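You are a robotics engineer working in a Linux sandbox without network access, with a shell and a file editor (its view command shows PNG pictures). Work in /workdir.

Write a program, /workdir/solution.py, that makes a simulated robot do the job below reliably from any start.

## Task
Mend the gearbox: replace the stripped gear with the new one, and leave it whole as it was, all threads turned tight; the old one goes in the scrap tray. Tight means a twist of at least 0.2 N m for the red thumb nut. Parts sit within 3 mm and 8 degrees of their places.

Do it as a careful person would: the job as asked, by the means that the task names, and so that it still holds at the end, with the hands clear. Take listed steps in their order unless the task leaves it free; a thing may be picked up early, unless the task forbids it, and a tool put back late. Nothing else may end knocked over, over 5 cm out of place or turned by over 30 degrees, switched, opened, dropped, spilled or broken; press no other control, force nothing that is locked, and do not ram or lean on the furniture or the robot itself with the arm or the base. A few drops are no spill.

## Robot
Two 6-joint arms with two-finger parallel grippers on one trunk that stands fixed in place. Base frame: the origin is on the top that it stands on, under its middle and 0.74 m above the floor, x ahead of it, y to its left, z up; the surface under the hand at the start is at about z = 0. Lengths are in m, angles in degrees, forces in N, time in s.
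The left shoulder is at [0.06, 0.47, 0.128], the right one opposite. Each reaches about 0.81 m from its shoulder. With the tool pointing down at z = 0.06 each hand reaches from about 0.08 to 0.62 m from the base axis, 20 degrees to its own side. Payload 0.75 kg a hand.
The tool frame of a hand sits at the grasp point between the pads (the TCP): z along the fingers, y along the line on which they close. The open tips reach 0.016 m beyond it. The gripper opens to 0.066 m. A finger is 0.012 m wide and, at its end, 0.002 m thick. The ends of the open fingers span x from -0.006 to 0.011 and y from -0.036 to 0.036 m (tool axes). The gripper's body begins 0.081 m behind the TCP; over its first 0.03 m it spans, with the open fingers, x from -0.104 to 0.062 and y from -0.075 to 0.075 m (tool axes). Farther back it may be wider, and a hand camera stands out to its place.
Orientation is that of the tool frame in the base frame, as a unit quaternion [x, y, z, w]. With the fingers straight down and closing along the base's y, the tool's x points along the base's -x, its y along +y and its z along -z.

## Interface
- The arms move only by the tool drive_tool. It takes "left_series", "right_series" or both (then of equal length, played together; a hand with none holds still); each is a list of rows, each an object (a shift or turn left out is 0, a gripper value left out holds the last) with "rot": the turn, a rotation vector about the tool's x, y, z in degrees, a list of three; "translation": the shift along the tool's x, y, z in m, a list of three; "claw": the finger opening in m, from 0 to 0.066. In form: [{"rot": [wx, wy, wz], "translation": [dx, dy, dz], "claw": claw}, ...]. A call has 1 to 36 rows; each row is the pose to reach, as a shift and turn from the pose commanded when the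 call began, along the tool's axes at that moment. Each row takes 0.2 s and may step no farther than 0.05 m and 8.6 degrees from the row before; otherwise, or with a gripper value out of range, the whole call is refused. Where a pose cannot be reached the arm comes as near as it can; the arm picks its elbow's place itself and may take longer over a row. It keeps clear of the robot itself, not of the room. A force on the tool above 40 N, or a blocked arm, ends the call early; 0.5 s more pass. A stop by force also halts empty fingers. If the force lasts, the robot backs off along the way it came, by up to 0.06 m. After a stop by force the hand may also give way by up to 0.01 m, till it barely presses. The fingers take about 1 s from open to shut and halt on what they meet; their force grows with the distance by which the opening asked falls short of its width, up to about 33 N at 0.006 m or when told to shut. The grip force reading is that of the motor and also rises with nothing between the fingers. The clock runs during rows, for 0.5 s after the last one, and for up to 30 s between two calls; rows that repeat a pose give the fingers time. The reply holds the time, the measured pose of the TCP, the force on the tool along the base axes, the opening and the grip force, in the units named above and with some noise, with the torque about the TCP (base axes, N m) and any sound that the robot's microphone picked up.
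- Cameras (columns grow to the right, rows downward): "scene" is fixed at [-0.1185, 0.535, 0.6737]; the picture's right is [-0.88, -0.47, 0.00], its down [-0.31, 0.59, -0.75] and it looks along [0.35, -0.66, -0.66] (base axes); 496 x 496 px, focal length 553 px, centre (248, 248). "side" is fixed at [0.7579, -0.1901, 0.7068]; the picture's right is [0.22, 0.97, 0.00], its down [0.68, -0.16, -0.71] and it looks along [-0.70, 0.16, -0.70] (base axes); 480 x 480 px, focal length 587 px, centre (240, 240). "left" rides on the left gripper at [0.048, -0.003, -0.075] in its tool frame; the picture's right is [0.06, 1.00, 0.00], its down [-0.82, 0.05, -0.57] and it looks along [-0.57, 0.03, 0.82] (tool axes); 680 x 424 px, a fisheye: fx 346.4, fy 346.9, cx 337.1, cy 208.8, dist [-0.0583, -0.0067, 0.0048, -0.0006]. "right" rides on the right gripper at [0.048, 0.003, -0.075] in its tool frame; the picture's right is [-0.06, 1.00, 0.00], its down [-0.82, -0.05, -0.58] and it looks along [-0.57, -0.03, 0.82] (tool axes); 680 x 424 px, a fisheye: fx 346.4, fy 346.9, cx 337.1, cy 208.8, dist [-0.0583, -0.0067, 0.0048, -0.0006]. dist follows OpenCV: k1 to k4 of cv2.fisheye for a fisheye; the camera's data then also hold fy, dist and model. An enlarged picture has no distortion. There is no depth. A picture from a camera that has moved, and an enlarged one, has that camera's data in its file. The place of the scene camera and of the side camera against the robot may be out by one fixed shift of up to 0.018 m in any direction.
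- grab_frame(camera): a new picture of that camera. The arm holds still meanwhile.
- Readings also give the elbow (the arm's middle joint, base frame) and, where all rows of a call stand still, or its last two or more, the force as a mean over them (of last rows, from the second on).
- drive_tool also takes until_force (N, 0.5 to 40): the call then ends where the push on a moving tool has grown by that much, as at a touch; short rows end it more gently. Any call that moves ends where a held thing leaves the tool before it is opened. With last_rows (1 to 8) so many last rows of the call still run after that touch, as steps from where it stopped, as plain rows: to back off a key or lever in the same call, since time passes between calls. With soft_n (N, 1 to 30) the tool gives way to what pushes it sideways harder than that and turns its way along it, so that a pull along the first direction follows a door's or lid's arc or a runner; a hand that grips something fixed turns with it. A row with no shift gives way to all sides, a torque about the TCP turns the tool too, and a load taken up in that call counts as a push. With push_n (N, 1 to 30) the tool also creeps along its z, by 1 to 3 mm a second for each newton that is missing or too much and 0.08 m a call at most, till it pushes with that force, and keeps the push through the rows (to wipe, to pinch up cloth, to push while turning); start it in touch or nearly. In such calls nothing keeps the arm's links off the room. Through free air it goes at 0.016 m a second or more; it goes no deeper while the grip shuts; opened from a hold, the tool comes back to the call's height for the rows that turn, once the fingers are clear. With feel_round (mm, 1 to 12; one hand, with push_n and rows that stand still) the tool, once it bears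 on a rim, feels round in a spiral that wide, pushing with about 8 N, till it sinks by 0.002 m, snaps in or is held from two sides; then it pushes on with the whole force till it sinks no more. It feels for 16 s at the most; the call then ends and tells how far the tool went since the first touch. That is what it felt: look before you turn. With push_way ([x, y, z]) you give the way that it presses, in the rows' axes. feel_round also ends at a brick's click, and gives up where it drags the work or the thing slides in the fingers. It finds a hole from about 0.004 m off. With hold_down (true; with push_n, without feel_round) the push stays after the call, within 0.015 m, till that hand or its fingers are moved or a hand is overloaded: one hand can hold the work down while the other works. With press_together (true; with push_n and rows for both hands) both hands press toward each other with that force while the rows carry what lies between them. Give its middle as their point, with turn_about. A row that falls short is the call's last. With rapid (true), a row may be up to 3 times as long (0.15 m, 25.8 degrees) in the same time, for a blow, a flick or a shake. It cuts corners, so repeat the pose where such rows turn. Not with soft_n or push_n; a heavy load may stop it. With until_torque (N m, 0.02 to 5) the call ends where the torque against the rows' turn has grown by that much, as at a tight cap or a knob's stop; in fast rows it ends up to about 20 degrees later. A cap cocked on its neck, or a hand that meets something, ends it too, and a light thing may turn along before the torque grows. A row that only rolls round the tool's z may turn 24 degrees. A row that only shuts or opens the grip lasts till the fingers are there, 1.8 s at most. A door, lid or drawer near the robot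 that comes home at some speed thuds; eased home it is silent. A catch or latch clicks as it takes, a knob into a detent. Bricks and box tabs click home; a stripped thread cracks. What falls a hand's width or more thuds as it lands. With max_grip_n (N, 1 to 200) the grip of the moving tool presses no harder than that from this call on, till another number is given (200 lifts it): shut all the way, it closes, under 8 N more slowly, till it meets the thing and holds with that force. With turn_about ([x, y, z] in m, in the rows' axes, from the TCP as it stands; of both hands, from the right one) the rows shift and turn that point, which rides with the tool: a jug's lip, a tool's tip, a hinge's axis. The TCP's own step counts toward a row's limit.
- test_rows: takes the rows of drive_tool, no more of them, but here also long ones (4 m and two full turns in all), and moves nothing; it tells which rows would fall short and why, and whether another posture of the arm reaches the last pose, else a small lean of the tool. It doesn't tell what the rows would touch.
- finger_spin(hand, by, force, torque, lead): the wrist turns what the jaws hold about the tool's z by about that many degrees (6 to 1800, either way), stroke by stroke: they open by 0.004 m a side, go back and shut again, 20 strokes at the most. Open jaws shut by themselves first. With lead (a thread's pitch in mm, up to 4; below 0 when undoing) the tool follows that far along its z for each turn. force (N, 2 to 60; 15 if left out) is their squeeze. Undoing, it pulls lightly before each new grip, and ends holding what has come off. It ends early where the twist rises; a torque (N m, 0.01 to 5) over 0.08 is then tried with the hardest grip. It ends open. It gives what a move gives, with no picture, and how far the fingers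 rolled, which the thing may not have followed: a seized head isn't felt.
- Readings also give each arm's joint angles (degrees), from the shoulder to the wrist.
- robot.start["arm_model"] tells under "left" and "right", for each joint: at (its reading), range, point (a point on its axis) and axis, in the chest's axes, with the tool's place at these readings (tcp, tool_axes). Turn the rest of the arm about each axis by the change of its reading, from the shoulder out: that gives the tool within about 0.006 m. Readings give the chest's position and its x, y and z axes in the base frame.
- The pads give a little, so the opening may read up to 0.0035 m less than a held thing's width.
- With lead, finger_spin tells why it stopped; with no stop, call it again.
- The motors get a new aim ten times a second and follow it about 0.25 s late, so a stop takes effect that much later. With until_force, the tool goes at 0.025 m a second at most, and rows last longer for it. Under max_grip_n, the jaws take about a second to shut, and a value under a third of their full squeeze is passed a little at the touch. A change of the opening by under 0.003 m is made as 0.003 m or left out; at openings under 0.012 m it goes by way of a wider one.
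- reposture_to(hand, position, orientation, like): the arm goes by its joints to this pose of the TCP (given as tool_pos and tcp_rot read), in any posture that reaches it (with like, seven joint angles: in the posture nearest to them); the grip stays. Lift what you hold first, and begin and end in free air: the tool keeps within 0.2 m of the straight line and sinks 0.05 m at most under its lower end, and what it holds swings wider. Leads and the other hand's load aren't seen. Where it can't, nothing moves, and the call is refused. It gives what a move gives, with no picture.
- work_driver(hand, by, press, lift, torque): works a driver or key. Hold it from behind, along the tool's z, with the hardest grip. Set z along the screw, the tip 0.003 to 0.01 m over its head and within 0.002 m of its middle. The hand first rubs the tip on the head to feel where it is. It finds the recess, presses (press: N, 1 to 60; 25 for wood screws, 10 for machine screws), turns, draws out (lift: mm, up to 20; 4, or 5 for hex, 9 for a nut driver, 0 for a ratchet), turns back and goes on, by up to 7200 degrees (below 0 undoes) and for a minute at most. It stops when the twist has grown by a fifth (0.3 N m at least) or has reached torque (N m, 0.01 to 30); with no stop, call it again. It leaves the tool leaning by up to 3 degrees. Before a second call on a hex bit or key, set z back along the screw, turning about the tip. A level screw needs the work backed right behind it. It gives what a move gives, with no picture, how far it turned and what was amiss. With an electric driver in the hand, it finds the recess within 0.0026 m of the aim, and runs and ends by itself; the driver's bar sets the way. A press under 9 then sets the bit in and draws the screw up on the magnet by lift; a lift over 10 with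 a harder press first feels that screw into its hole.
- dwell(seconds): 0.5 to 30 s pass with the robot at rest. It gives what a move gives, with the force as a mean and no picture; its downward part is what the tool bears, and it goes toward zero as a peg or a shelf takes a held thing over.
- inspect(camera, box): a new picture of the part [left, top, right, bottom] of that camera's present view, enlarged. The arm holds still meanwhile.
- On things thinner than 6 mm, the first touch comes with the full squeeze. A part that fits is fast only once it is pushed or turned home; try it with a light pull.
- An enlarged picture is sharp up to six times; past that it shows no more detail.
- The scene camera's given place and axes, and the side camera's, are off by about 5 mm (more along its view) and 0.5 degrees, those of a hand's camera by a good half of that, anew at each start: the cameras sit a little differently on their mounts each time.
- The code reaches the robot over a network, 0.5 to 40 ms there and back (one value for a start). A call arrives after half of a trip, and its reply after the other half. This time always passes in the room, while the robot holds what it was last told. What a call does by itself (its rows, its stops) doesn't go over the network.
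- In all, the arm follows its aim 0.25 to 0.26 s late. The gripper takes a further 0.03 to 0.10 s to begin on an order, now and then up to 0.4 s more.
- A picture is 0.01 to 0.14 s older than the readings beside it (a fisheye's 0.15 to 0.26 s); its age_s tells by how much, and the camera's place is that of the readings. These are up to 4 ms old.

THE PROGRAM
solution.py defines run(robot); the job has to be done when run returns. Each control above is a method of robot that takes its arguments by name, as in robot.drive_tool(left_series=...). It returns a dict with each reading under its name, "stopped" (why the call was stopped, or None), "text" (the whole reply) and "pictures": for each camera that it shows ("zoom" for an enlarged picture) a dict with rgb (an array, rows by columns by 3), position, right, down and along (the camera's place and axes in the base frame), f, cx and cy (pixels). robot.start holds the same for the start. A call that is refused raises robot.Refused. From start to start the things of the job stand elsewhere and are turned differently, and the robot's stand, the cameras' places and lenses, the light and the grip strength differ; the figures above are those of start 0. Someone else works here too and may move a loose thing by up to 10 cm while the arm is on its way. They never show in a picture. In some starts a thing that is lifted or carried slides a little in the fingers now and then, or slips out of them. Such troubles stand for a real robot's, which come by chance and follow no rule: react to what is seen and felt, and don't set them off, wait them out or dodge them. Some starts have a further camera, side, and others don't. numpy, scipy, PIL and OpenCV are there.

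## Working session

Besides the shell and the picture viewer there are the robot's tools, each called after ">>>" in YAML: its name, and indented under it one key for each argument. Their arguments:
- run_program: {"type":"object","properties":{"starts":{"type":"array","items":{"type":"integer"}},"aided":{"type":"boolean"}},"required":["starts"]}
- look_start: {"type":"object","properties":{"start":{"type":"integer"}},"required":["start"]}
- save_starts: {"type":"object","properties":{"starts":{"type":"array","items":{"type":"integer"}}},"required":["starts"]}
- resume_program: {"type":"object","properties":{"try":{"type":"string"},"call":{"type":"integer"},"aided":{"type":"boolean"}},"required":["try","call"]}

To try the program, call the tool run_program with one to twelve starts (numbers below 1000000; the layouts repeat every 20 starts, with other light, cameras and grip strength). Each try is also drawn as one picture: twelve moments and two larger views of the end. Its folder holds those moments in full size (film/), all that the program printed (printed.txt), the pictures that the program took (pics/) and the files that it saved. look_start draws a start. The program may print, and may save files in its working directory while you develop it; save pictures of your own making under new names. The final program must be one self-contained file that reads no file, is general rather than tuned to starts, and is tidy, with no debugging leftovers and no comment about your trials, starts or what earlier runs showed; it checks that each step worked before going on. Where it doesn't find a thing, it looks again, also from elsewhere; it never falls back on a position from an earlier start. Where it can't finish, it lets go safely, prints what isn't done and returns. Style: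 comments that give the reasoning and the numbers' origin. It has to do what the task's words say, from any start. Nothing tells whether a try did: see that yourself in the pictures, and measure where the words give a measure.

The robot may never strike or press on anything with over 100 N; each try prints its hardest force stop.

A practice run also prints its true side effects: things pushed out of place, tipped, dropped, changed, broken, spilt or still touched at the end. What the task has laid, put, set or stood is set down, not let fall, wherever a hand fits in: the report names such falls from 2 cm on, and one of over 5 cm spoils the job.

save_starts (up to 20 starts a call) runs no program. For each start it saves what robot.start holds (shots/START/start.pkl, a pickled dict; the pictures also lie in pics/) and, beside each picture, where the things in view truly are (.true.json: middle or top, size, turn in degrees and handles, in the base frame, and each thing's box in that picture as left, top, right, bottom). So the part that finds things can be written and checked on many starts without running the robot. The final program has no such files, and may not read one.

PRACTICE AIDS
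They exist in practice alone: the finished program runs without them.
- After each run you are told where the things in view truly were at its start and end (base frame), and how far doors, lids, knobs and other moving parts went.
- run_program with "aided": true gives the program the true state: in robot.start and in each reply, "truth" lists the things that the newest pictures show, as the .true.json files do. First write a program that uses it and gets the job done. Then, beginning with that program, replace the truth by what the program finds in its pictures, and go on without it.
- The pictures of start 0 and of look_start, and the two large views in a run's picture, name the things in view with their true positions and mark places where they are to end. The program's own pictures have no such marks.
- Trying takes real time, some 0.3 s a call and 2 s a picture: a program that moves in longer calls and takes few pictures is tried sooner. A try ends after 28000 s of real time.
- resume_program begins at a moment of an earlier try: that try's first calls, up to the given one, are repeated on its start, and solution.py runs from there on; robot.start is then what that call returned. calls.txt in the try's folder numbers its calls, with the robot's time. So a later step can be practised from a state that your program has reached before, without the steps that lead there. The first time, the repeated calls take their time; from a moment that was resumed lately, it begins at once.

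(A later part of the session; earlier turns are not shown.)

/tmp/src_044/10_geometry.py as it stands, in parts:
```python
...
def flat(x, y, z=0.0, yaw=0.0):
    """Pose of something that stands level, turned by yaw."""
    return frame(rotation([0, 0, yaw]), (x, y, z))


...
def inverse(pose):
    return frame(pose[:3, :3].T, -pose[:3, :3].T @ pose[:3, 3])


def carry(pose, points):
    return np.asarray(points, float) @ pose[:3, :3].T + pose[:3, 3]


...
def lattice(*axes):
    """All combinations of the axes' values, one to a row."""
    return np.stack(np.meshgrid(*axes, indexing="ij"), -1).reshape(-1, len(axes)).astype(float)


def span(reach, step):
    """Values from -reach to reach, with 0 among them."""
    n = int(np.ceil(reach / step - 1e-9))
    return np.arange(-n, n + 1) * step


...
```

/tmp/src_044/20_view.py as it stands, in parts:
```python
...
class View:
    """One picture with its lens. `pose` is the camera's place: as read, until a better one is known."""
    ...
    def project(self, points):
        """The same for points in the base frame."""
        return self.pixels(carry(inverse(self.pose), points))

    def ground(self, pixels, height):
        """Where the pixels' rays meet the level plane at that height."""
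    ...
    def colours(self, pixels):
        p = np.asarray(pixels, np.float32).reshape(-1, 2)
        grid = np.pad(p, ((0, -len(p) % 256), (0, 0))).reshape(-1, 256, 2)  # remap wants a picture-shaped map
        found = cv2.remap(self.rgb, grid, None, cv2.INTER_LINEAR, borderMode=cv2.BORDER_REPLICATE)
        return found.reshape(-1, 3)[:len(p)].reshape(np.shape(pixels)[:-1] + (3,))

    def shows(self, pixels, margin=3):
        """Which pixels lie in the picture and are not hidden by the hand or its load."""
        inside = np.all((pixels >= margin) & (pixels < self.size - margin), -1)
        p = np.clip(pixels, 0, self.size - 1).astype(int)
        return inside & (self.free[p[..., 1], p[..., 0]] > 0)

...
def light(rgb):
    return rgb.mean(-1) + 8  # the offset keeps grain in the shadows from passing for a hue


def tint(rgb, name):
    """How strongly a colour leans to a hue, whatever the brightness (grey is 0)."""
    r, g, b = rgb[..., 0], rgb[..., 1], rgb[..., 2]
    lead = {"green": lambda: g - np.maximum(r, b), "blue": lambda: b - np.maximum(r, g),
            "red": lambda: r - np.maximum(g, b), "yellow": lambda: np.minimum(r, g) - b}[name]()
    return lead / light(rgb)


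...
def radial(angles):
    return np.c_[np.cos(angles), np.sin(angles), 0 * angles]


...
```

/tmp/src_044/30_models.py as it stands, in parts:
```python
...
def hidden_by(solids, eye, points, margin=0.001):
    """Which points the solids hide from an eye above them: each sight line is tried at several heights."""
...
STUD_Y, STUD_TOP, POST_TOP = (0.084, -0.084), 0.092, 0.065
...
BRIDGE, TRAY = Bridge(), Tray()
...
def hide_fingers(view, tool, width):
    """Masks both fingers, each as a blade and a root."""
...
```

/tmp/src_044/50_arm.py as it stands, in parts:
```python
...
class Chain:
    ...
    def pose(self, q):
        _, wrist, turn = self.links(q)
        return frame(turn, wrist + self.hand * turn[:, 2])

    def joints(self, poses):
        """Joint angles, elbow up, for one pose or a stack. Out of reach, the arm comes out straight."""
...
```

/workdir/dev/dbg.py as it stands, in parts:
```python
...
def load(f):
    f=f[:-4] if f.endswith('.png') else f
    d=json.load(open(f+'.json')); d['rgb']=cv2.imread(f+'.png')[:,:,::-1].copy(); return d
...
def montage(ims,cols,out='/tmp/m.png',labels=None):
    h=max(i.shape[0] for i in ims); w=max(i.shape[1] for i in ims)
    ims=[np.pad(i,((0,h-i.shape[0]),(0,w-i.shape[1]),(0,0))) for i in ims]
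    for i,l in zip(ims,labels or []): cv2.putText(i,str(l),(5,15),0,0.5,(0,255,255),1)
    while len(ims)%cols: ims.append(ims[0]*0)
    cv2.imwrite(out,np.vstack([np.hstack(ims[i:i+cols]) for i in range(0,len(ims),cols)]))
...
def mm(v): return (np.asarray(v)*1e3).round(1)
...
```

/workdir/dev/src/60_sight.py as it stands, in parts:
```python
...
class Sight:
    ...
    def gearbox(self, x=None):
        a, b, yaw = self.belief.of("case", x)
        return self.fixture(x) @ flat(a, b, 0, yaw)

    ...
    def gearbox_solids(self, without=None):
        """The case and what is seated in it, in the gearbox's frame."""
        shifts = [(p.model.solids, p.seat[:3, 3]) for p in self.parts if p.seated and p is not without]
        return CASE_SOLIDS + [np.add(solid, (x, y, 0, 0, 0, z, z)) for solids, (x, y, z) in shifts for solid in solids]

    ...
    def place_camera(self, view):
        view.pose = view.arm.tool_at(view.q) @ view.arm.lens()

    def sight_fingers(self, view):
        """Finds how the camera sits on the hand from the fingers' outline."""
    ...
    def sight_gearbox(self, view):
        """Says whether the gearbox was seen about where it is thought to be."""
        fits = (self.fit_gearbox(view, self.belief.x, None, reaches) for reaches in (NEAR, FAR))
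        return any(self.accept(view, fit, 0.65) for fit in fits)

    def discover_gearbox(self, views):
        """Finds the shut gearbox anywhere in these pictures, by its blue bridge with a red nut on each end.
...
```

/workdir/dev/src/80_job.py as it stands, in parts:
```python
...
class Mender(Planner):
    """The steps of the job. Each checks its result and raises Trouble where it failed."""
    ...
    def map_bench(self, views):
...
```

>>> run_program:
  starts: [131,51,128,15,104,48]

```text
start 131: the program ran to its end; ended at 1510 s after 601 calls; force stops 0; side effects: none; picture: runs/048_start131/film.png
truly, at the start (base frame, m): new gear middle [0.183, -0.276, 0.011], turned -41.0 degrees; middle gear middle [0.15, -0.052, 0.042], turned -90.0 degrees; output gear middle [0.15, -0.088, 0.053], turned -90.0 degrees; bearing bridge middle [0.15, -0.05, 0.07], turned -90.0 degrees; red thumb nut middle [0.15, 0.034, 0.081], turned -90.0 degrees; red thumb nut middle [0.15, -0.134, 0.081], turned -90.0 degrees; stripped gear middle [0.15, -0.016, 0.031], turned -90.0 degrees; scrap tray top [0.094, 0.231, 0.004], turned -59.0 degrees; leaflet middle [0.386, 0.005, 0.133], turned -93.0 degrees; gearbox case middle [0.181, -0.05, 0.05], turned -90.0 degrees; scrap tray middle [0.094, 0.231, 0.015], turned -59.0 degrees
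truly, at the end (base frame, m): new gear middle [0.15, -0.016, 0.031], turned -83.0 degrees; middle gear middle [0.15, -0.052, 0.042], turned 164.0 degrees; output gear middle [0.15, -0.088, 0.053], turned -92.0 degrees; bearing bridge middle [0.15, -0.05, 0.069], turned -91.0 degrees; red thumb nut middle [0.151, 0.034, 0.081], turned -148.0 degrees; red thumb nut middle [0.149, -0.134, 0.081], turned -100.0 degrees; stripped gear middle [0.096, 0.232, 0.015], turned -156.0 degrees; scrap tray top [0.094, 0.231, 0.004], turned -59.0 degrees; parts bin middle [0.4, 0.5, 0.043], turned -92.0 degrees; parts bin middle [0.4, -0.6, 0.043], turned -88.0 degrees; hex bolt middle [0.369, -0.63, 0.009], turned -87.0 degrees; scrap tray middle [0.094, 0.231, 0.015], turned -59.0 degrees
[321] TROUBLE the new gear is not where it was
[527] TROUBLE the second nut has tipped in the fingers
DONE
cpu 86

start 51: the program ran to its end; ended at 669 s after 436 calls; force stops 0; side effects: none; picture: runs/048_start51/film.png
truly, at the start (base frame, m): new gear middle [0.183, -0.276, 0.011], turned -41.0 degrees; middle gear middle [0.15, -0.052, 0.042], turned -90.0 degrees; output gear middle [0.15, -0.088, 0.053], turned -90.0 degrees; bearing bridge middle [0.15, -0.05, 0.07], turned -90.0 degrees; red thumb nut middle [0.15, 0.034, 0.081], turned -90.0 degrees; red thumb nut middle [0.15, -0.134, 0.081], turned -90.0 degrees; stripped gear middle [0.15, -0.016, 0.031], turned -90.0 degrees; scrap tray top [0.094, 0.231, 0.004], turned -59.0 degrees; leaflet middle [0.386, 0.005, 0.133], turned -93.0 degrees; gearbox case middle [0.181, -0.05, 0.05], turned -90.0 degrees; scrap tray middle [0.094, 0.231, 0.015], turned -59.0 degrees
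truly, at the end (base frame, m): new gear middle [0.183, -0.276, 0.011], turned -41.0 degrees; middle gear middle [0.15, -0.052, 0.042], turned -90.0 degrees; output gear middle [0.15, -0.088, 0.053], turned -90.0 degrees; bearing bridge middle [0.15, -0.05, 0.07], turned -90.0 degrees; red thumb nut middle [0.15, 0.034, 0.081], turned -90.0 degrees; red thumb nut middle [0.15, -0.134, 0.081], turned -90.0 degrees; stripped gear middle [0.15, -0.016, 0.031], turned -90.0 degrees; scrap tray top [0.094, 0.231, 0.004], turned -59.0 degrees; limit switch middle [0.325, 0.46, 0.013], turned -93.0 degrees; limit switch middle [0.328, 0.545, 0.013], turned -90.0 degrees; limit switch middle [0.384, 0.459, 0.013], turned -94.0 degrees; parts bin middle [0.4, 0.5, 0.043], turned -92.0 degrees; hex bolt middle [0.387, -0.566, 0.009], turned -90.0 degrees; hex bolt middle [0.41, -0.566, 0.009], turned -86.0 degrees; parts bin middle [0.4, -0.6, 0.043], turned -88.0 degrees; limit switch middle [0.472, 0.455, 0.013], turned -89.0 degrees
[56] TROUBLE the gearbox was not found
[110] TROUBLE the gearbox was not found
[164] TROUBLE the gearbox was not found
[218] TROUBLE the gearbox was not found
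[272] TROUBLE the gearbox was not found
[326] TROUBLE the gearbox was not found
[380] TROUBLE the gearbox was not found
[434] TROUBLE the gearbox was not found
GAVE UP find the gearbox
cpu 199

start 128: the program ran to its end; ended at 1409 s after 540 calls; force stops 0; side effects: none; picture: runs/048_start128/film.png
truly, at the start (base frame, m): new gear middle [0.032, -0.095, 0.011], turned -27.0 degrees; middle gear middle [0.15, -0.052, 0.042], turned -90.0 degrees; output gear middle [0.15, -0.088, 0.053], turned -90.0 degrees; bearing bridge middle [0.15, -0.05, 0.07], turned -90.0 degrees; red thumb nut middle [0.15, 0.034, 0.081], turned -90.0 degrees; red thumb nut middle [0.15, -0.134, 0.081], turned -90.0 degrees; stripped gear middle [0.15, -0.016, 0.031], turned -90.0 degrees; scrap tray top [0.159, 0.248, 0.004], turned -125.0 degrees; leaflet middle [0.377, -0.105, 0.133], turned -90.0 degrees; gearbox case middle [0.181, -0.05, 0.05], turned -90.0 degrees; scrap tray middle [0.159, 0.248, 0.015], turned -125.0 degrees; parts bin middle [0.4, 0.5, 0.043], turned -92.0 degrees
truly, at the end (base frame, m): new gear middle [0.15, -0.016, 0.031], turned 10.0 degrees; middle gear middle [0.15, -0.052, 0.042], turned -84.0 degrees; output gear middle [0.15, -0.088, 0.053], turned -103.0 degrees; bearing bridge middle [0.15, -0.049, 0.069], turned -91.0 degrees; red thumb nut middle [0.151, 0.034, 0.081], turned -157.0 degrees; red thumb nut middle [0.149, -0.134, 0.081], turned -90.0 degrees; stripped gear middle [0.159, 0.246, 0.015], turned -45.0 degrees; scrap tray top [0.159, 0.248, 0.004], turned -125.0 degrees; parts bin middle [0.4, 0.5, 0.043], turned -92.0 degrees; parts bin middle [0.4, -0.6, 0.043], turned -88.0 degrees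; scrap tray middle [0.159, 0.248, 0.015], turned -125.0 degrees; hex bolt middle [0.369, -0.63, 0.009], turned -87.0 degrees; leaflet middle [0.377, -0.105, 0.133], turned -90.0 degrees
DONE
cpu 78

start 15: the program ran to its end; ended at 1112 s after 474 calls; force stops 0; side effects: none; picture: runs/048_start15/film.png
truly, at the start (base frame, m): new gear middle [0.326, -0.243, 0.011], turned 85.0 degrees; middle gear middle [0.3, 0.048, 0.042], turned -90.0 degrees; output gear middle [0.3, 0.012, 0.053], turned -90.0 degrees; bearing bridge middle [0.3, 0.05, 0.07], turned -90.0 degrees; red thumb nut middle [0.3, 0.134, 0.081], turned -90.0 degrees; red thumb nut middle [0.3, -0.034, 0.081], turned -90.0 degrees; stripped gear middle [0.3, 0.084, 0.031], turned -90.0 degrees; scrap tray top [0.218, 0.332, 0.004], turned -59.0 degrees; leaflet middle [0.531, 0.028, 0.133], turned -91.0 degrees; gearbox case middle [0.331, 0.05, 0.05], turned -90.0 degrees; scrap tray middle [0.218, 0.332, 0.015], turned -59.0 degrees
truly, at the end (base frame, m): new gear middle [0.326, -0.243, 0.011], turned 85.0 degrees; middle gear middle [0.2, 0.0, 0.011], turned -91.0 degrees; output gear middle [0.259, -0.161, 0.011], turned -91.0 degrees; bearing bridge middle [0.344, 0.339, 0.005], turned -76.0 degrees; red thumb nut middle [0.201, 0.081, 0.008], turned -126.0 degrees; red thumb nut middle [0.179, -0.058, 0.008], turned -66.0 degrees; stripped gear middle [0.182, 0.161, 0.011], turned -91.0 degrees; scrap tray top [0.218, 0.332, 0.004], turned -59.0 degrees; scrap tray middle [0.218, 0.332, 0.015], turned -59.0 degrees; hex bolt middle [0.519, -0.53, 0.009], turned -87.0 degrees; hex bolt middle [0.537, -0.467, 0.009], turned -90.0 degrees; parts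 bin middle [0.55, -0.5, 0.043], turned -88.0 degrees; limit switch middle [0.478, 0.645, 0.013], turned -90.0 degrees; hex bolt middle [0.56, -0.466, 0.009], turned -86.0 degrees; parts bin middle [0.55, 0.6, 0.043], turned -92.0 degrees; hex bolt middle [0.626, -0.464, 0.009], turned -89.0 degrees
[257] TROUBLE the scrap tray is not where it was
[290] TROUBLE the scrap tray is not where it was
[323] TROUBLE the scrap tray is not where it was
[356] TROUBLE the scrap tray is not where it was
[389] TROUBLE the scrap tray is not where it was
[408] TROUBLE the scrap tray is not where it was
[441] TROUBLE the scrap tray is not where it was
[460] TROUBLE the scrap tray is not where it was
GAVE UP put the stripped gear in the scrap tray
cpu 270

start 104: the program ran to its end; ended at 1109 s after 494 calls; force stops 0; side effects: none; picture: runs/048_start104/film.png
truly, at the start (base frame, m): new gear middle [0.295, -0.184, 0.011], turned -100.0 degrees; middle gear middle [0.3, -0.002, 0.042], turned -90.0 degrees; output gear middle [0.3, -0.038, 0.053], turned -90.0 degrees; bearing bridge middle [0.3, 0.0, 0.07], turned -90.0 degrees; red thumb nut middle [0.3, 0.084, 0.081], turned -90.0 degrees; red thumb nut middle [0.3, -0.084, 0.081], turned -90.0 degrees; stripped gear middle [0.3, 0.034, 0.031], turned -90.0 degrees; scrap tray top [0.324, 0.216, 0.004], turned -68.0 degrees; scrap tray middle [0.324, 0.216, 0.015], turned -68.0 degrees; gearbox case middle [0.331, 0.0, 0.05], turned -90.0 degrees; leaflet middle [0.561, 0.115, 0.133], turned -91.0 degrees
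truly, at the end (base frame, m): new gear middle [0.3, 0.034, 0.031], turned 147.0 degrees; middle gear middle [0.3, -0.003, 0.042], turned -45.0 degrees; output gear middle [0.3, -0.039, 0.053], turned -98.0 degrees; bearing bridge middle [0.201, 0.239, 0.005], turned -90.0 degrees; red thumb nut middle [0.199, 0.078, 0.008], turned -96.0 degrees; red thumb nut middle [0.198, -0.081, 0.008], turned -66.0 degrees; stripped gear middle [0.323, 0.218, 0.015], turned -76.0 degrees; scrap tray top [0.324, 0.216, 0.004], turned -68.0 degrees; scrap tray middle [0.324, 0.216, 0.015], turned -68.0 degrees; hex bolt middle [0.537, -0.517, 0.009], turned -90.0 degrees; hex bolt middle [0.519, -0.58, 0.009], turned -87.0 degrees; parts bin middle [0.55, 0.55, 0.043], turned -92.0 degrees; parts bin middle [0.55, -0.55, 0.043], turned -88.0 degrees; hex bolt middle [0.56, -0.516, 0.009], turned -86.0 degrees
[366] TROUBLE the bridge lies the other way round
[370] TROUBLE the bridge lies the other way round
[374] TROUBLE the bridge lies the other way round
[378] TROUBLE the bridge lies the other way round
[382] TROUBLE the bridge is not where it was
[435] TROUBLE the bridge is not where it was
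[488] TROUBLE the bridge lies the other way round
[492] TROUBLE the bridge lies the other way round
GAVE UP put the bridge on
cpu 187

start 48: the program ran to its end; ended at 665 s after 436 calls; force stops 0; side effects: none; picture: runs/048_start48/film.png
truly, at the start (base frame, m): new gear middle [0.032, -0.095, 0.011], turned -27.0 degrees; middle gear middle [0.15, -0.052, 0.042], turned -90.0 degrees; output gear middle [0.15, -0.088, 0.053], turned -90.0 degrees; bearing bridge middle [0.15, -0.05, 0.07], turned -90.0 degrees; red thumb nut middle [0.15, 0.034, 0.081], turned -90.0 degrees; red thumb nut middle [0.15, -0.134, 0.081], turned -90.0 degrees; stripped gear middle [0.15, -0.016, 0.031], turned -90.0 degrees; scrap tray top [0.159, 0.248, 0.004], turned -125.0 degrees; leaflet middle [0.377, -0.105, 0.133], turned -90.0 degrees; gearbox case middle [0.181, -0.05, 0.05], turned -90.0 degrees; scrap tray middle [0.159, 0.248, 0.015], turned -125.0 degrees; parts bin middle [0.4, 0.5, 0.043], turned -92.0 degrees
truly, at the end (base frame, m): new gear middle [0.032, -0.095, 0.011], turned -27.0 degrees; middle gear middle [0.15, -0.052, 0.042], turned -90.0 degrees; output gear middle [0.15, -0.088, 0.053], turned -90.0 degrees; bearing bridge middle [0.15, -0.05, 0.07], turned -90.0 degrees; red thumb nut middle [0.15, 0.034, 0.081], turned -90.0 degrees; red thumb nut middle [0.15, -0.134, 0.081], turned -90.0 degrees; stripped gear middle [0.15, -0.016, 0.031], turned -90.0 degrees; scrap tray top [0.159, 0.248, 0.004], turned -125.0 degrees; limit switch middle [0.325, 0.46, 0.013], turned -93.0 degrees; limit switch middle [0.328, 0.545, 0.013], turned -90.0 degrees; limit switch middle [0.384, 0.459, 0.013], turned -94.0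 degrees; parts bin middle [0.4, 0.5, 0.043], turned -92.0 degrees; hex bolt middle [0.387, -0.566, 0.009], turned -90.0 degrees; hex bolt middle [0.41, -0.566, 0.009], turned -86.0 degrees; parts bin middle [0.4, -0.6, 0.043], turned -88.0 degrees; hex bolt middle [0.369, -0.63, 0.009], turned -87.0 degrees
[56] TROUBLE the gearbox was not found
[110] TROUBLE the gearbox was not found
[164] TROUBLE the gearbox was not found
[218] TROUBLE the gearbox was not found
[272] TROUBLE the gearbox was not found
[326] TROUBLE the gearbox was not found
[380] TROUBLE the gearbox was not found
[434] TROUBLE the gearbox was not found
GAVE UP find the gearbox
cpu 206
```

```bash
cd /workdir/runs; grep discover 048_start51/log.txt | head -4;  grep discover 048_start48/log.txt | head -4; grep "part scrap" 048_start15/log.txt | head -4; grep "part bridge" 048_start104/log.txt; ls 048_start51/v*.jpg | head -8;  ls 048_start48/v*.jpg | head -8; python -c "
import cv2,numpy as np,glob
fs=[sorted(glob.glob('048_start51/v*.jpg'))[i] for i in (1,4)]+[sorted(glob.glob('048_start48/v*.jpg'))[i] for i in (1,4)]+['048_start15/v257.jpg','048_start104/v366.jpg']
ims=[cv2.imread(f) for f in fs]
cv2.imwrite('/tmp/m.png',np.vstack([np.hstack(ims[i:i+2]) for i in (0,2,4)]))"
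```

```text
[20 22]    discover [(0.0, 0), (0.0, 0)]
[38 46]    discover [(0.0, 0), (0.0, 0), (0.0, 0), (0.0, 0)]
[56 73]    discover [(0.0, 0), (0.0, 0), (0.0, 0), (0.0, 0), (0.0, 0), (0.0, 0), (0.0, 0), (np.float64(0.03), 8), (0.0, 0), (0.0, 0)]
[74 107]    discover [(0.0, 0), (0.0, 0)]
[20 22]    discover [(0.0, 0), (0.0, 0)]
[38 45]    discover [(0.0, 0), (0.0, 0), (np.float64(0.11), 46), (0.0, 0)]
[56 73]    discover [(0.0, 0), (0.0, 0), (np.float64(0.11), 46), (0.0, 0), (0.0, 0), (0.0, 0), (0.0, 0), (0.0, 0)]
[74 106]    discover [(0.0, 0), (0.0, 0)]
[257 555]    part scrap tray 0.51 [ 2.3 -1.5 -0.2] z -0.2
[290 642]    part scrap tray 0.76 [-4.2 -2.5 -0.5] z -0.5
[323 728]    part scrap tray 0.52 [ 2.3 -4.1 -0.2] z -0.2
[356 813]    part scrap tray 0.52 [-2.5 -1.5 -0.3] z -0.3
[173 398]    part bridge 0.8 [ 0.5 -0.4  0.1] z 65.1
[195 447]    part bridge 0.72 [0.5 0.2 0.4] z 0.4
[366 742]    part bridge 0.58 [-0.2 -5.3  0.8] z 1.2
[370 752]    part bridge 0.76 [ 0.1  5.3 -0.3] z 0.8
[374 763]    part bridge 0.59 [-0.2 -5.3  0.2] z 1.0
[378 773]    part bridge 0.69 [0.2 5.2 0.1] z 1.1
[382 783]    part bridge 0.48 [-0.2 -4.9  0.3] z 1.4
[435 942]    part bridge 0.55 [-0.2 -1.   3. ] z 0.9
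[488 1091]    part bridge 0.83 [1.6 1.5 0.8] z 0.8
[492 1101]    part bridge 0.63 [-0.1 -5.3  0.5] z 1.3
048_start51/v004.jpg
048_start51/v007.jpg
048_start51/v010.jpg
048_start51/v014.jpg
048_start51/v017.jpg
048_start51/v020.jpg
048_start51/v023.jpg
048_start51/v026.jpg
048_start48/v004.jpg
048_start48/v007.jpg
048_start48/v010.jpg
048_start48/v014.jpg
048_start48/v017.jpg
048_start48/v020.jpg
048_start48/v023.jpg
048_start48/v026.jpg
```

View /tmp/m.png

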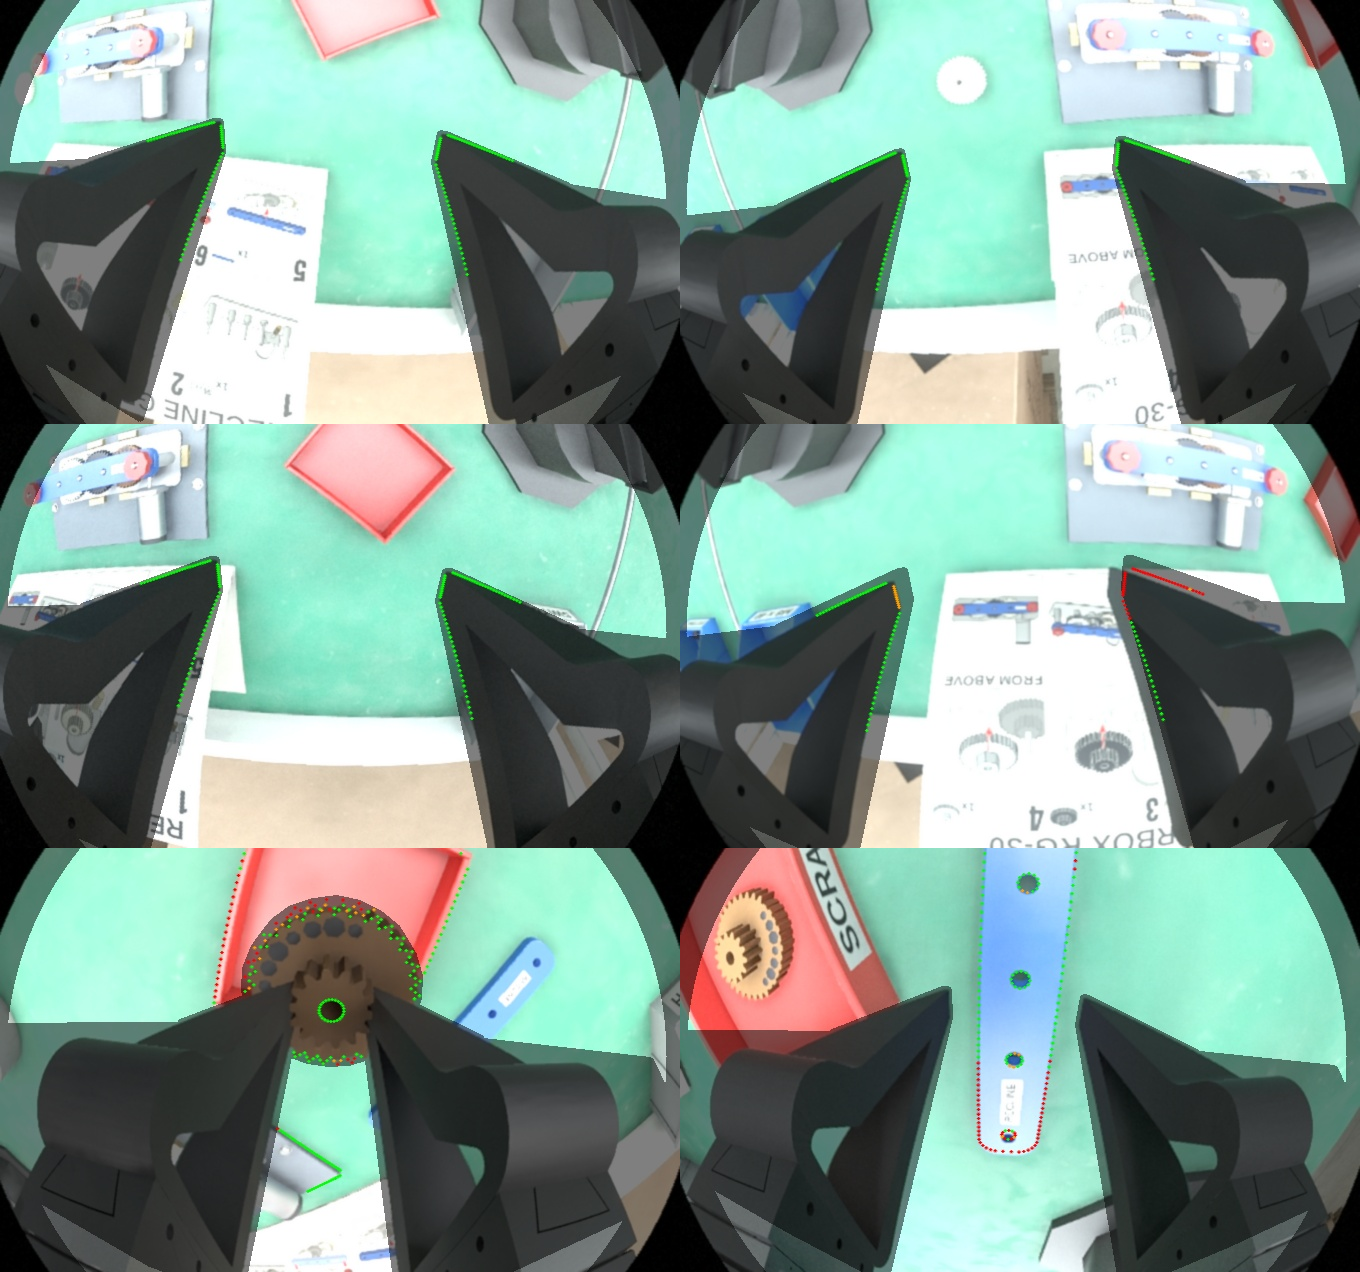

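```bash
cd /workdir/dev; sed -n 132,196p src/60_sight.py; grep -n "labels(\|BRIDGE.label\|\.label" src/*.py; grep -n "tint(" src/*.py | grep -v "^src/20"
```

```text
class Ground:
    """The bench from above: where pictures showed bare mat, and how high all else may stand."""

    CELL = 0.0025

    def __init__(self):
        self.corner = np.array([-0.1, -0.6])
        self.shape = (320, 480)
        self.points = np.r_[self.corner, 0] + self.CELL * lattice(*map(np.arange, self.shape), [0])
        self.forget()

    def forget(self):
        self.ever_bare, self.now_bare = np.zeros((2, *self.shape), bool)
        self.heights = np.zeros(self.shape)

    def cells(self, points):
        index = np.clip((points[..., :2] - self.corner) / self.CELL + 0.5, 0, np.add(self.shape, -1)).astype(int)
        return index[..., 0], index[..., 1]

    def sample(self, view, height=0.0):
        """The picture's colours on a level plane, and which cells it shows no flatter than 25 degrees."""
        sight = self.points + height * UP - view.pose[:3, 3]
        at = view.pixels(sight @ view.pose[:3, :3])
        shown = view.shows(at) & (-sight[:, 2] > 0.42 * norm(sight))
        return view.colours(at).reshape(*self.shape, 3), shown.reshape(self.shape)

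    def take_in(self, view):
        colours, shown = self.sample(view)
        bare = is_mat(colours) & shown
        self.ever_bare |= bare
        self.now_bare[shown] = bare[shown]

    def covered(self, bodies, margin):
        inside = [plan_distances(solids, carry(inverse(pose), self.points)).min(0) < margin for pose, solids in bodies]
        return np.any(inside, 0).reshape(self.shape)

    def looks_bare(self, view, pose, model):
        """Whether the picture shows only mat where the model is to stand, as far as it shows that place."""
        colours, shown = self.sample(view)
        taken = self.covered([(pose, model.plan)], 0.004) & shown & ~is_mat(colours)
        return taken.sum() < 25  # cells; a nut covers 100

    def raise_unknown(self, known):
        """Gives a height to whatever is neither mat nor known.

        It may be a bin, or the leaflet, which leans away from the robot at 60
        degrees and is 0.27 m high. Behind the mat's far edge stands a wall.
        """
        unknown = ndimage.binary_opening(~(self.ever_bare | self.covered(known, 0.010)), np.ones((7, 7)))
        unknown |= ndimage.binary_closing(unknown, np.ones((12, 1)))  # a greenish stripe across it is no gap
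        unknown[:self.cells(np.array([0.07, 0]))[0]] = False  # behind the shoulders there is only the robot
        height = np.zeros(self.shape[1])
        for k, row in enumerate(unknown):
            self.heights[k] = height = row * np.clip(height + 1.8 * self.CELL, 0.07, 0.28)
        self.heights[np.flatnonzero(self.ever_bare.sum(1) > 40).max():] = 0.28
        self.heights = ndimage.maximum_filter(self.heights, 5)

    def likeness(self, view, model, colour, height):
        """Scores places and turns, 0 to 1, by how the model's plan has the colour and its surroundings do not."""
        colours, shown = self.sample(view, height)
        mat = shown & is_mat(colours)
        mat_light = np.median(light(colours[mat])) if mat.any() else 100
        field = (shown * (colour(colours, mat_light) - 0.5)).astype(np.float32)
        radius = norm(skin(model.plan)[:, :2]).max()
        offsets = span(radius + 0.03, self.CELL)
src/60_sight.py:120:def labels(view, pose):
src/60_sight.py:122:    at = view.project([carry(pose, BRIDGE.label * (1, end, 1)) for end in (1, -1)])
src/60_sight.py:128:    ahead, behind = labels(view, pose)
src/60_sight.py:387:            marks = labels(view, pose)
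src/60_sight.py:19:    return (tint(rgb, "red") > 0.15) & (tint(rgb, "yellow") > 0.1)
src/60_sight.py:23:    return (tint(rgb, "red") > 0.4) & (tint(rgb, "yellow") < 0.15)
src/60_sight.py:27:    return tint(rgb, "blue") > 0.25
```

```bash
cd /workdir/dev; cat > disc.py <<'EOF'
"""offline: survey (fingers, discover, tray, new gear) on the first pictures of earlier runs, at several gains"""
import os,sys
os.environ['OMP_NUM_THREADS']=os.environ['OPENBLAS_NUM_THREADS']='1'
exec(open('/workdir/dev/dbg.py').read())
cv2.setNumThreads(1)
say=lambda *a:None
class R: pass
def runs():
    out={}
    for d in sorted(glob.glob('/workdir/runs/0*_start*')):
        if int(d.split('/')[-1][:3])>=38 and os.path.exists(d+'/pics/004_left.png') and 'grab_frame' in ''.join(open(d+'/calls.txt').readlines()[:8]): out[int(d.split('start')[1])]=d
    return out
def mkview(M,f,gain):
    p=load(f); p['rgb']=np.clip(p['rgb']*gain,0,255).astype('uint8'); v=View(p); a=M.arms[0 if 'left' in f else 1]
    v.arm,v.width=a,0.066; v.q=a.q=a.chain.joints(v.pose@inverse(a.mount)); M.place_camera(v); hide_fingers(v,a.tool,0.066); return v
def one(s,d,gain):
    r=R(); r.start=pickle.load(open('/workdir/shots/%d/start.pkl'%(s%20),'rb')); M=Mender(r)
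    fs=sorted(f for f in glob.glob(d+'/pics/0[0-9][0-9]_*.png') if '/000_' not in f)[:12]
    views=[];fg=0
    for f in fs[:6]: views.append(mkview(M,f,gain)); fg+=M.sight_fingers(views[-1])
    for v in views: M.place_camera(v)
    if not M.discover_gearbox(views): return 'NOT FOUND fingers %d'%fg
    sh=[]
    for v in views: M.place_camera(v); M.sight_gearbox(v) or M.discover_gearbox([v])
    for f in fs[6:]:
        v=mkview(M,f,gain); views.append(v); fg+=M.sight_fingers(v); ok=M.sight_gearbox(v) or M.discover_gearbox([v]); sh.append(round(float(v.fits[-1].share),2))
    M.map_bench(views)
    return 'fingers %d shares %s tray %s new %s bare %d'%(fg,sh,M.tray.pose is not None and mm(M.tray.pose[:2,3]).round(),M.new.pose is not None and mm(M.new.pose[:2,3]).round(),M.ground.ever_bare.sum()//100)
if __name__=='__main__':
    rs=runs(); gains=[float(g) for g in sys.argv[1].split(',')]
    for s in [int(a) for a in sys.argv[2:]] or rs:
        for g in gains: print(s,g,one(s,rs[s],g),flush=True)
EOF
python - <<'EOF'
exec(open('/workdir/dev/disc.py').read().split("if __name__")[0])
print(sorted(runs()))
EOF
time timeout 500 python disc.py 1,1.12,1.25 51 48 104 15
```

```text
[15, 48, 100, 103, 104, 105, 106, 108, 110, 111, 113, 115, 116, 117, 118, 121, 122, 123, 124, 125, 126, 128, 130, 133, 135, 136, 137, 148]Traceback (most recent call last):
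  File "/workdir/dev/disc.py", line 32, in <module>
    for g in gains: print(s,g,one(s,rs[s],g),flush=True)
                                    ~~^^^
KeyError: 51

real	0m0.383s
user	0m0.336s
sys	0m0.046s
```

```bash
cd /workdir/dev; sed -i "s#os.path.exists(d+'/pics/004_left.png') and 'grab_frame' in ''.join(open(d+'/calls.txt').readlines()\[:8\])#len(glob.glob(d+'/pics/00[3-6]_left.png')) and len(glob.glob(d+'/pics/0[0-6]?_*.png'))>14 and '048_' not in d#" disc.py; python - <<'EOF'
exec(open('/workdir/dev/disc.py').read().split("if __name__")[0])
print(sorted(runs()))
EOF
time timeout 500 python disc.py 1,1.12,1.25 51 48 104 15
```

```text
[51, 100, 101, 102, 103, 104, 105, 106, 107, 108, 109, 110, 111, 112, 113, 114, 115, 116, 117, 118, 119, 120, 121, 122, 123, 124, 125, 126, 127, 128, 129, 130, 131, 132, 133, 134, 135, 136, 137, 141, 147, 148]
51 1.0 fingers 12 shares [1.0, 0.82, 0.92, 0.0, 0.91, 0.9] tray [ 90. 235.] new [ 182. -278.] bare 682
51 1.12 NOT FOUND fingers 6
51 1.25 NOT FOUND fingers 6Traceback (most recent call last):
  File "/workdir/dev/disc.py", line 32, in <module>
    for g in gains: print(s,g,one(s,rs[s],g),flush=True)
                                    ~~^^^
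KeyError: 48

real	0m23.068s
user	0m22.647s
sys	0m0.275s
```

```bash
cd /workdir/dev; sed -i "s#>=38 and#>=28 and#" disc.py; python - <<'EOF'
exec(open('/workdir/dev/disc.py').read().split("if __name__")[0])
rs=runs(); print(sorted(rs)); print(rs.get(48),rs.get(15))
ims=[cv2.imread(sorted(f for f in glob.glob(rs[s]+'/pics/0[0-9][0-9]_*.png') if '/000_' not in f)[i]) for s in (51,48,15) for i in (1,4)]
montage(ims,2)
EOF
```

```text
[20, 21, 22, 23, 24, 25, 26, 27, 28, 29, 30, 31, 32, 33, 34, 35, 36, 37, 38, 39, 41, 42, 43, 47, 48, 51, 52, 54, 58, 100, 101, 102, 103, 104, 105, 106, 107, 108, 109, 110, 111, 112, 113, 114, 115, 116, 117, 118, 119, 120, 121, 122, 123, 124, 125, 126, 127, 128, 129, 130, 131, 132, 133, 134, 135, 136, 137, 141, 147, 148]
/workdir/runs/035_start48 NoneTraceback (most recent call last):
  File "<stdin>", line 3, in <module>
KeyError: 15
```

View /tmp/m.png

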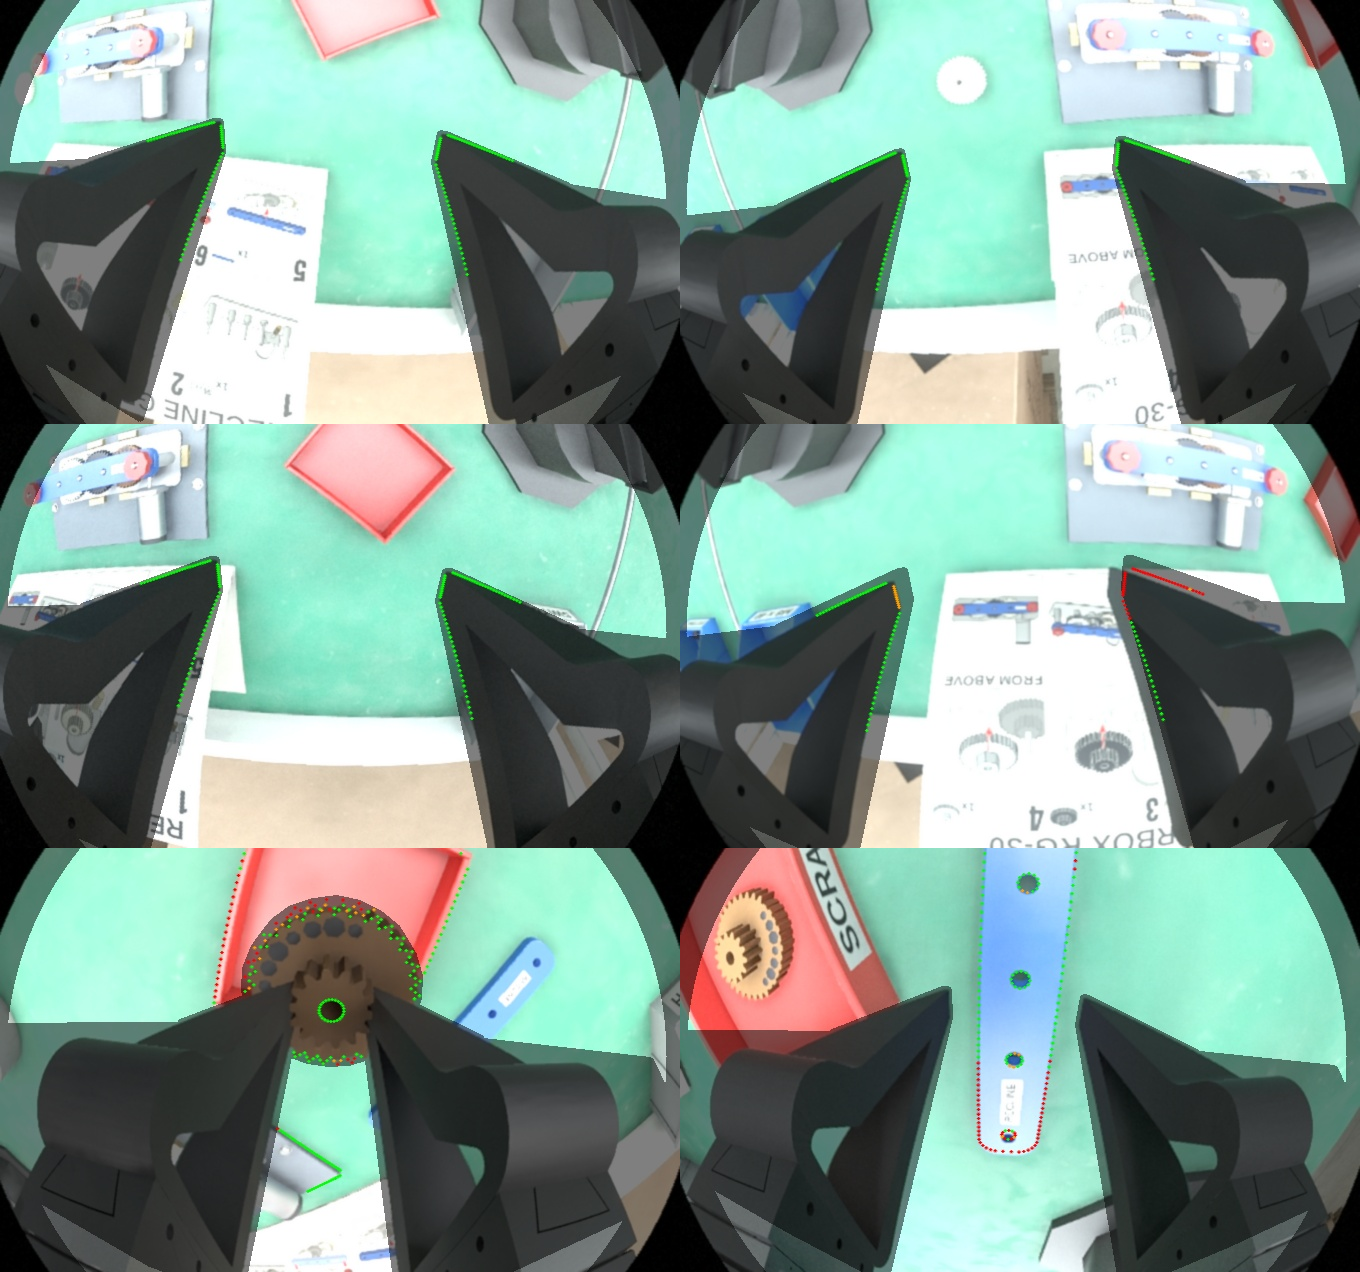

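```bash
cd /workdir/dev; cat > /tmp/col.py <<'EOF'
exec(open('/workdir/dev/disc.py').read().split("if __name__")[0])
rs=runs(); out={}
for s in sorted(rs)[int(sys.argv[1])::2]:
    d=rs[s]
    r=R(); r.start=pickle.load(open('/workdir/shots/%d/start.pkl'%(s%20),'rb')); M=Mender(r)
    fs=sorted(f for f in glob.glob(d+'/pics/0[0-9][0-9]_*.png') if '/000_' not in f)[:12]
    views=[]
    for f in fs[:6]: views.append(mkview(M,f,1)); M.sight_fingers(views[-1])
    for v in views: M.place_camera(v)
    if not M.discover_gearbox(views): print(s,'nf'); continue
    for f in fs[6:]: views.append(mkview(M,f,1))
    rec=[]
    for v in views:
        M.place_camera(v)
        if not M.sight_gearbox(v): continue
        G=M.gearbox(); sol=M.gearbox_solids(); eye=carry(inverse(G),v.pose[:3,3])
        P={'bridge':lattice([-0.009,0.009],span(0.05,0.01),[0.074]),
           'label':carry(flat(0,0,0.065),BRIDGE.label),
           'nut':np.vstack([np.r_[0,y,0.089]+0.009*radial(np.arange(8)*0.785) for y in STUD_Y]),
           'plate':lattice([0.055,0.07,0.085],[-0.09,-0.06,-0.03,0],[0.007]),
           'case':lattice([-0.026,0.026],[-0.085,-0.075,0.085],[0.014]),
           'mat':lattice([-0.055,0.115],span(0.1,0.025),[0.0])}
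        for k,p in P.items():
            at=v.project(carry(G,p)); ok=v.shows(at)&~hidden_by(sol,eye,p,0.002)
            if ok.sum()>2: rec.append((k,v.arm.side,v.colours(at[ok])))
    out[s]=rec
pickle.dump(out,open('/tmp/col%s.pkl'%sys.argv[1],'wb'))
EOF
(timeout 560 python /tmp/col.py 0 & timeout 560 python /tmp/col.py 1; wait); ls -la /tmp/col?.pkl
```

```text
-rw-r--r-- 1 agent agent 329099 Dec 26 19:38 /tmp/col0.pkl
-rw-r--r-- 1 agent agent 324890 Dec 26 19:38 /tmp/col1.pkl
```

```bash
cd /workdir/dev; cat > /tmp/t.py <<'EOF'
exec(open('/workdir/dev/dbg.py').read())
D={**pickle.load(open('/tmp/col0.pkl','rb')),**pickle.load(open('/tmp/col1.pkl','rb'))}
K={}
for s,rec in D.items():
    for k,side,c in rec: K.setdefault(k,[]).append((s,np.median(c,0)))
for k,v in K.items():
    c=np.array([x[1] for x in v]); print(k,len(c))
    for n in ('green','blue','red','yellow'): print('   ',n,np.percentile(tint(c,n),[0,1,5,50,95,99,100]).round(2))
    n={'bridge':'blue','nut':'red','mat':'green'}.get(k)
    if n:
        for i in np.argsort(tint(c,n))[:8]: print('      ',v[i][0],c[i].round(),tint(c[i],n).round(2))
EOF
python /tmp/t.py
```

```text
bridge 632
    green [-0.74 -0.7  -0.67 -0.56 -0.37 -0.26 -0.16]
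    blue [0.16 0.26 0.37 0.56 0.67 0.7  0.74]
    red [-1.1  -1.06 -1.   -0.83 -0.56 -0.44 -0.33]
    yellow [-1.1  -1.06 -1.   -0.83 -0.56 -0.44 -0.33]
       51 [168. 219. 255.] 0.16
       32 [179. 217. 255.] 0.17
       51 [160. 209. 255.] 0.21
       48 [153. 201. 248.] 0.22
       32 [148. 177. 224.] 0.24
       51 [147. 202. 255.] 0.25
       112 [159. 200. 254.] 0.26
       51 [153. 200. 255.] 0.26
label 517
    green [-0.14 -0.1  -0.07 -0.02  0.01  0.02  0.03]
    blue [-0.18 -0.13 -0.1   0.    0.07  0.1   0.14]
    red [-0.23 -0.15 -0.1  -0.01  0.05  0.07  0.1 ]
    yellow [-0.23 -0.15 -0.1  -0.01  0.06  0.08  0.08]
nut 672
    green [-1.23 -1.16 -1.09 -0.88 -0.59 -0.43  0.04]
    blue [-1.27 -1.18 -1.12 -0.89 -0.6  -0.43 -0.04]
    red [-0.22  0.43  0.59  0.87  1.09  1.16  1.23]
    yellow [-0.18 -0.04 -0.03  0.02  0.06  0.07  0.07]
       48 [50. 65. 62.] -0.22
       51 [254. 188. 190.] 0.29
       32 [255. 179. 179.] 0.35
       51 [255. 171. 173.] 0.39
       51 [247. 167. 166.] 0.4
       48 [248. 164. 164.] 0.42
       32 [254. 167. 168.] 0.42
       32 [226. 147. 148.] 0.43
plate 684
    green [-0.17 -0.15 -0.13 -0.06 -0.01  0.    0.01]
    blue [-0.03 -0.01  0.    0.06  0.13  0.15  0.17]
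    red [-0.31 -0.29 -0.26 -0.14 -0.04  0.01  0.03]
    yellow [-0.31 -0.29 -0.26 -0.14 -0.04  0.01  0.01]
mat 772
    green [0.13 0.15 0.18 0.25 0.31 0.32 0.34]
    blue [-0.34 -0.32 -0.31 -0.25 -0.18 -0.15 -0.13]
    red [-0.66 -0.63 -0.6  -0.55 -0.48 -0.46 -0.34]
    yellow [-0.47 -0.44 -0.4  -0.29 -0.2  -0.17 -0.09]
       136 [ 77. 153. 136.] 0.13
       26 [ 83. 153. 135.] 0.13
       136 [ 70. 137. 121.] 0.14
       136 [ 78. 154. 136.] 0.14
       26 [ 79. 150. 131.] 0.15
       136 [ 78. 156. 136.] 0.15
       26 [ 83. 160. 139.] 0.15
       136 [ 87. 162. 141.] 0.15
case 340
    green [-0.09 -0.07 -0.05 -0.01  0.    0.01  0.02]
    blue [-0.15 -0.08 -0.06 -0.    0.03  0.06  0.08]
    red [-0.15 -0.11 -0.08 -0.    0.03  0.05  0.09]
    yellow [-0.15 -0.11 -0.08 -0.    0.03  0.04  0.06]
```

```bash
cd /workdir/dev; cat > /tmp/t.py <<'EOF'
exec(open('/workdir/dev/dbg.py').read())
D={**pickle.load(open('/tmp/col0.pkl','rb')),**pickle.load(open('/tmp/col1.pkl','rb'))}
K={}
for s,rec in D.items():
    for k,side,c in rec: K.setdefault(k,[]).append(np.median(c,0))
K={k:np.array(v) for k,v in K.items()}
def leads(c,n,wide):
    r,g,b=c.T
    if n=='red': return r-np.maximum(g,b)
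    if n=='blue': return np.minimum(0.65*(b-r),2*(b-g)) if wide else b-np.maximum(r,g)
    return np.minimum(0.5*(g-r),2*(g-b)) if wide else g-np.maximum(r,b)
def den(c,kind):
    L=light(c)
    return {'old':L,'cap':np.minimum(L,150),'hsl':np.minimum(L,np.maximum(350-L,100)),'hsl2':np.minimum(L,np.maximum(320-L,80))}[kind]
for n,pos in (('blue','bridge'),('red','nut'),('green','mat')):
  for wide in (0,1) if n!='red' else (0,):
    for kind in ('old','cap','hsl','hsl2'):
        o=[]
        for g in (1,1.15,1.3):
            f=lambda k:(lambda c:leads(c,n,wide)/den(c,kind))(np.clip(K[k]*g,0,255))
            o.append('pos %s neg %s'%(np.percentile(f(pos),[0.2,1,5]).round(2),np.array([np.percentile(f(k),99.5) for k in ('plate','case','label')]).round(2)))
        print(n,wide,kind.ljust(4),' | '.join(o))
EOF
python /tmp/t.py
```

```text
blue 0 old  pos [0.18 0.26 0.37] neg [0.16 0.07 0.12] | pos [0.03 0.11 0.23] neg [0.16 0.04 0.1 ] | pos [0.  0.  0.1] neg [0.16 0.01 0.04]
blue 0 cap  pos [0.27 0.36 0.46] neg [0.16 0.11 0.16] | pos [0.06 0.17 0.34] neg [0.17 0.07 0.16] | pos [0.   0.   0.16] neg [0.19 0.02 0.07]
blue 0 hsl  pos [0.3  0.38 0.44] neg [0.16 0.15 0.19] | pos [0.08 0.22 0.37] neg [0.16 0.09 0.22] | pos [0.   0.   0.19] neg [0.19 0.03 0.11]
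blue 0 hsl2 pos [0.36 0.44 0.49] neg [0.16 0.2  0.25] | pos [0.1  0.29 0.47] neg [0.18 0.12 0.29] | pos [0.   0.   0.26] neg [0.24 0.04 0.14]
blue 1 old  pos [0.25 0.28 0.36] neg [0.19 0.08 0.12] | pos [0.07 0.2  0.29] neg [0.19 0.05 0.1 ] | pos [0.   0.   0.19] neg [0.2  0.01 0.05]
blue 1 cap  pos [0.34 0.38 0.45] neg [0.19 0.13 0.17] | pos [0.11 0.3  0.41] neg [0.22 0.09 0.15] | pos [0.   0.   0.29] neg [0.24 0.02 0.09]
blue 1 hsl  pos [0.32 0.38 0.43] neg [0.19 0.18 0.19] | pos [0.15 0.37 0.45] neg [0.21 0.12 0.21] | pos [0.   0.   0.37] neg [0.28 0.03 0.13]
blue 1 hsl2 pos [0.39 0.43 0.47] neg [0.2  0.23 0.25] | pos [0.2  0.46 0.52] neg [0.27 0.16 0.27] | pos [0.   0.   0.49] neg [0.37 0.04 0.16]
red 0 old  pos [0.31 0.43 0.59] neg [0.01 0.06 0.08] | pos [0.17 0.31 0.48] neg [0.01 0.04 0.07] | pos [0.05 0.18 0.36] neg [0.01 0.   0.07]
red 0 cap  pos [0.45 0.57 0.68] neg [0.01 0.1  0.1 ] | pos [0.27 0.44 0.64] neg [0.01 0.06 0.1 ] | pos [0.09 0.28 0.5 ] neg [0.01 0.   0.1 ]
red 0 hsl  pos [0.47 0.56 0.64] neg [0.01 0.13 0.12] | pos [0.35 0.5  0.62] neg [0.01 0.08 0.12] | pos [0.13 0.36 0.53] neg [0.01 0.   0.12]
red 0 hsl2 pos [0.56 0.65 0.72] neg [0.01 0.18 0.17] | pos [0.48 0.64 0.76] neg [0.01 0.11 0.15] | pos [0.16 0.48 0.68] neg [0.02 0.   0.15]
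green 0 old  pos [0.14 0.15 0.18] neg [0.01 0.01 0.02] | pos [0.14 0.15 0.18] neg [0.01 0.01 0.02] | pos [0.09 0.14 0.18] neg [0.01 0.   0.02]
green 0 cap  pos [0.14 0.15 0.18] neg [0.01 0.02 0.03] | pos [0.14 0.16 0.19] neg [0.01 0.01 0.02] | pos [0.13 0.16 0.2 ] neg [0.01 0.   0.02]
green 0 hsl  pos [0.14 0.15 0.18] neg [0.01 0.03 0.03] | pos [0.14 0.15 0.18] neg [0.01 0.01 0.03] | pos [0.14 0.15 0.19] neg [0.01 0.   0.03]
green 0 hsl2 pos [0.14 0.15 0.18] neg [0.01 0.03 0.04] | pos [0.14 0.15 0.19] neg [0.01 0.02 0.04] | pos [0.15 0.17 0.2 ] neg [0.01 0.   0.05]
green 1 old  pos [0.21 0.23 0.24] neg [0.01 0.01 0.01] | pos [0.21 0.23 0.24] neg [0.01 0.01 0.01] | pos [0.18 0.22 0.24] neg [0.01 0.   0.01]
green 1 cap  pos [0.22 0.23 0.24] neg [0.01 0.02 0.02] | pos [0.23 0.24 0.25] neg [0.01 0.01 0.02] | pos [0.23 0.25 0.26] neg [0.01 0.   0.02]
green 1 hsl  pos [0.21 0.23 0.24] neg [0.01 0.03 0.03] | pos [0.22 0.23 0.24] neg [0.01 0.01 0.02] | pos [0.23 0.24 0.25] neg [0.01 0.   0.03]
green 1 hsl2 pos [0.22 0.23 0.24] neg [0.01 0.03 0.04] | pos [0.23 0.24 0.25] neg [0.01 0.02 0.03] | pos [0.23 0.24 0.26] neg [0.01 0.   0.04]
```

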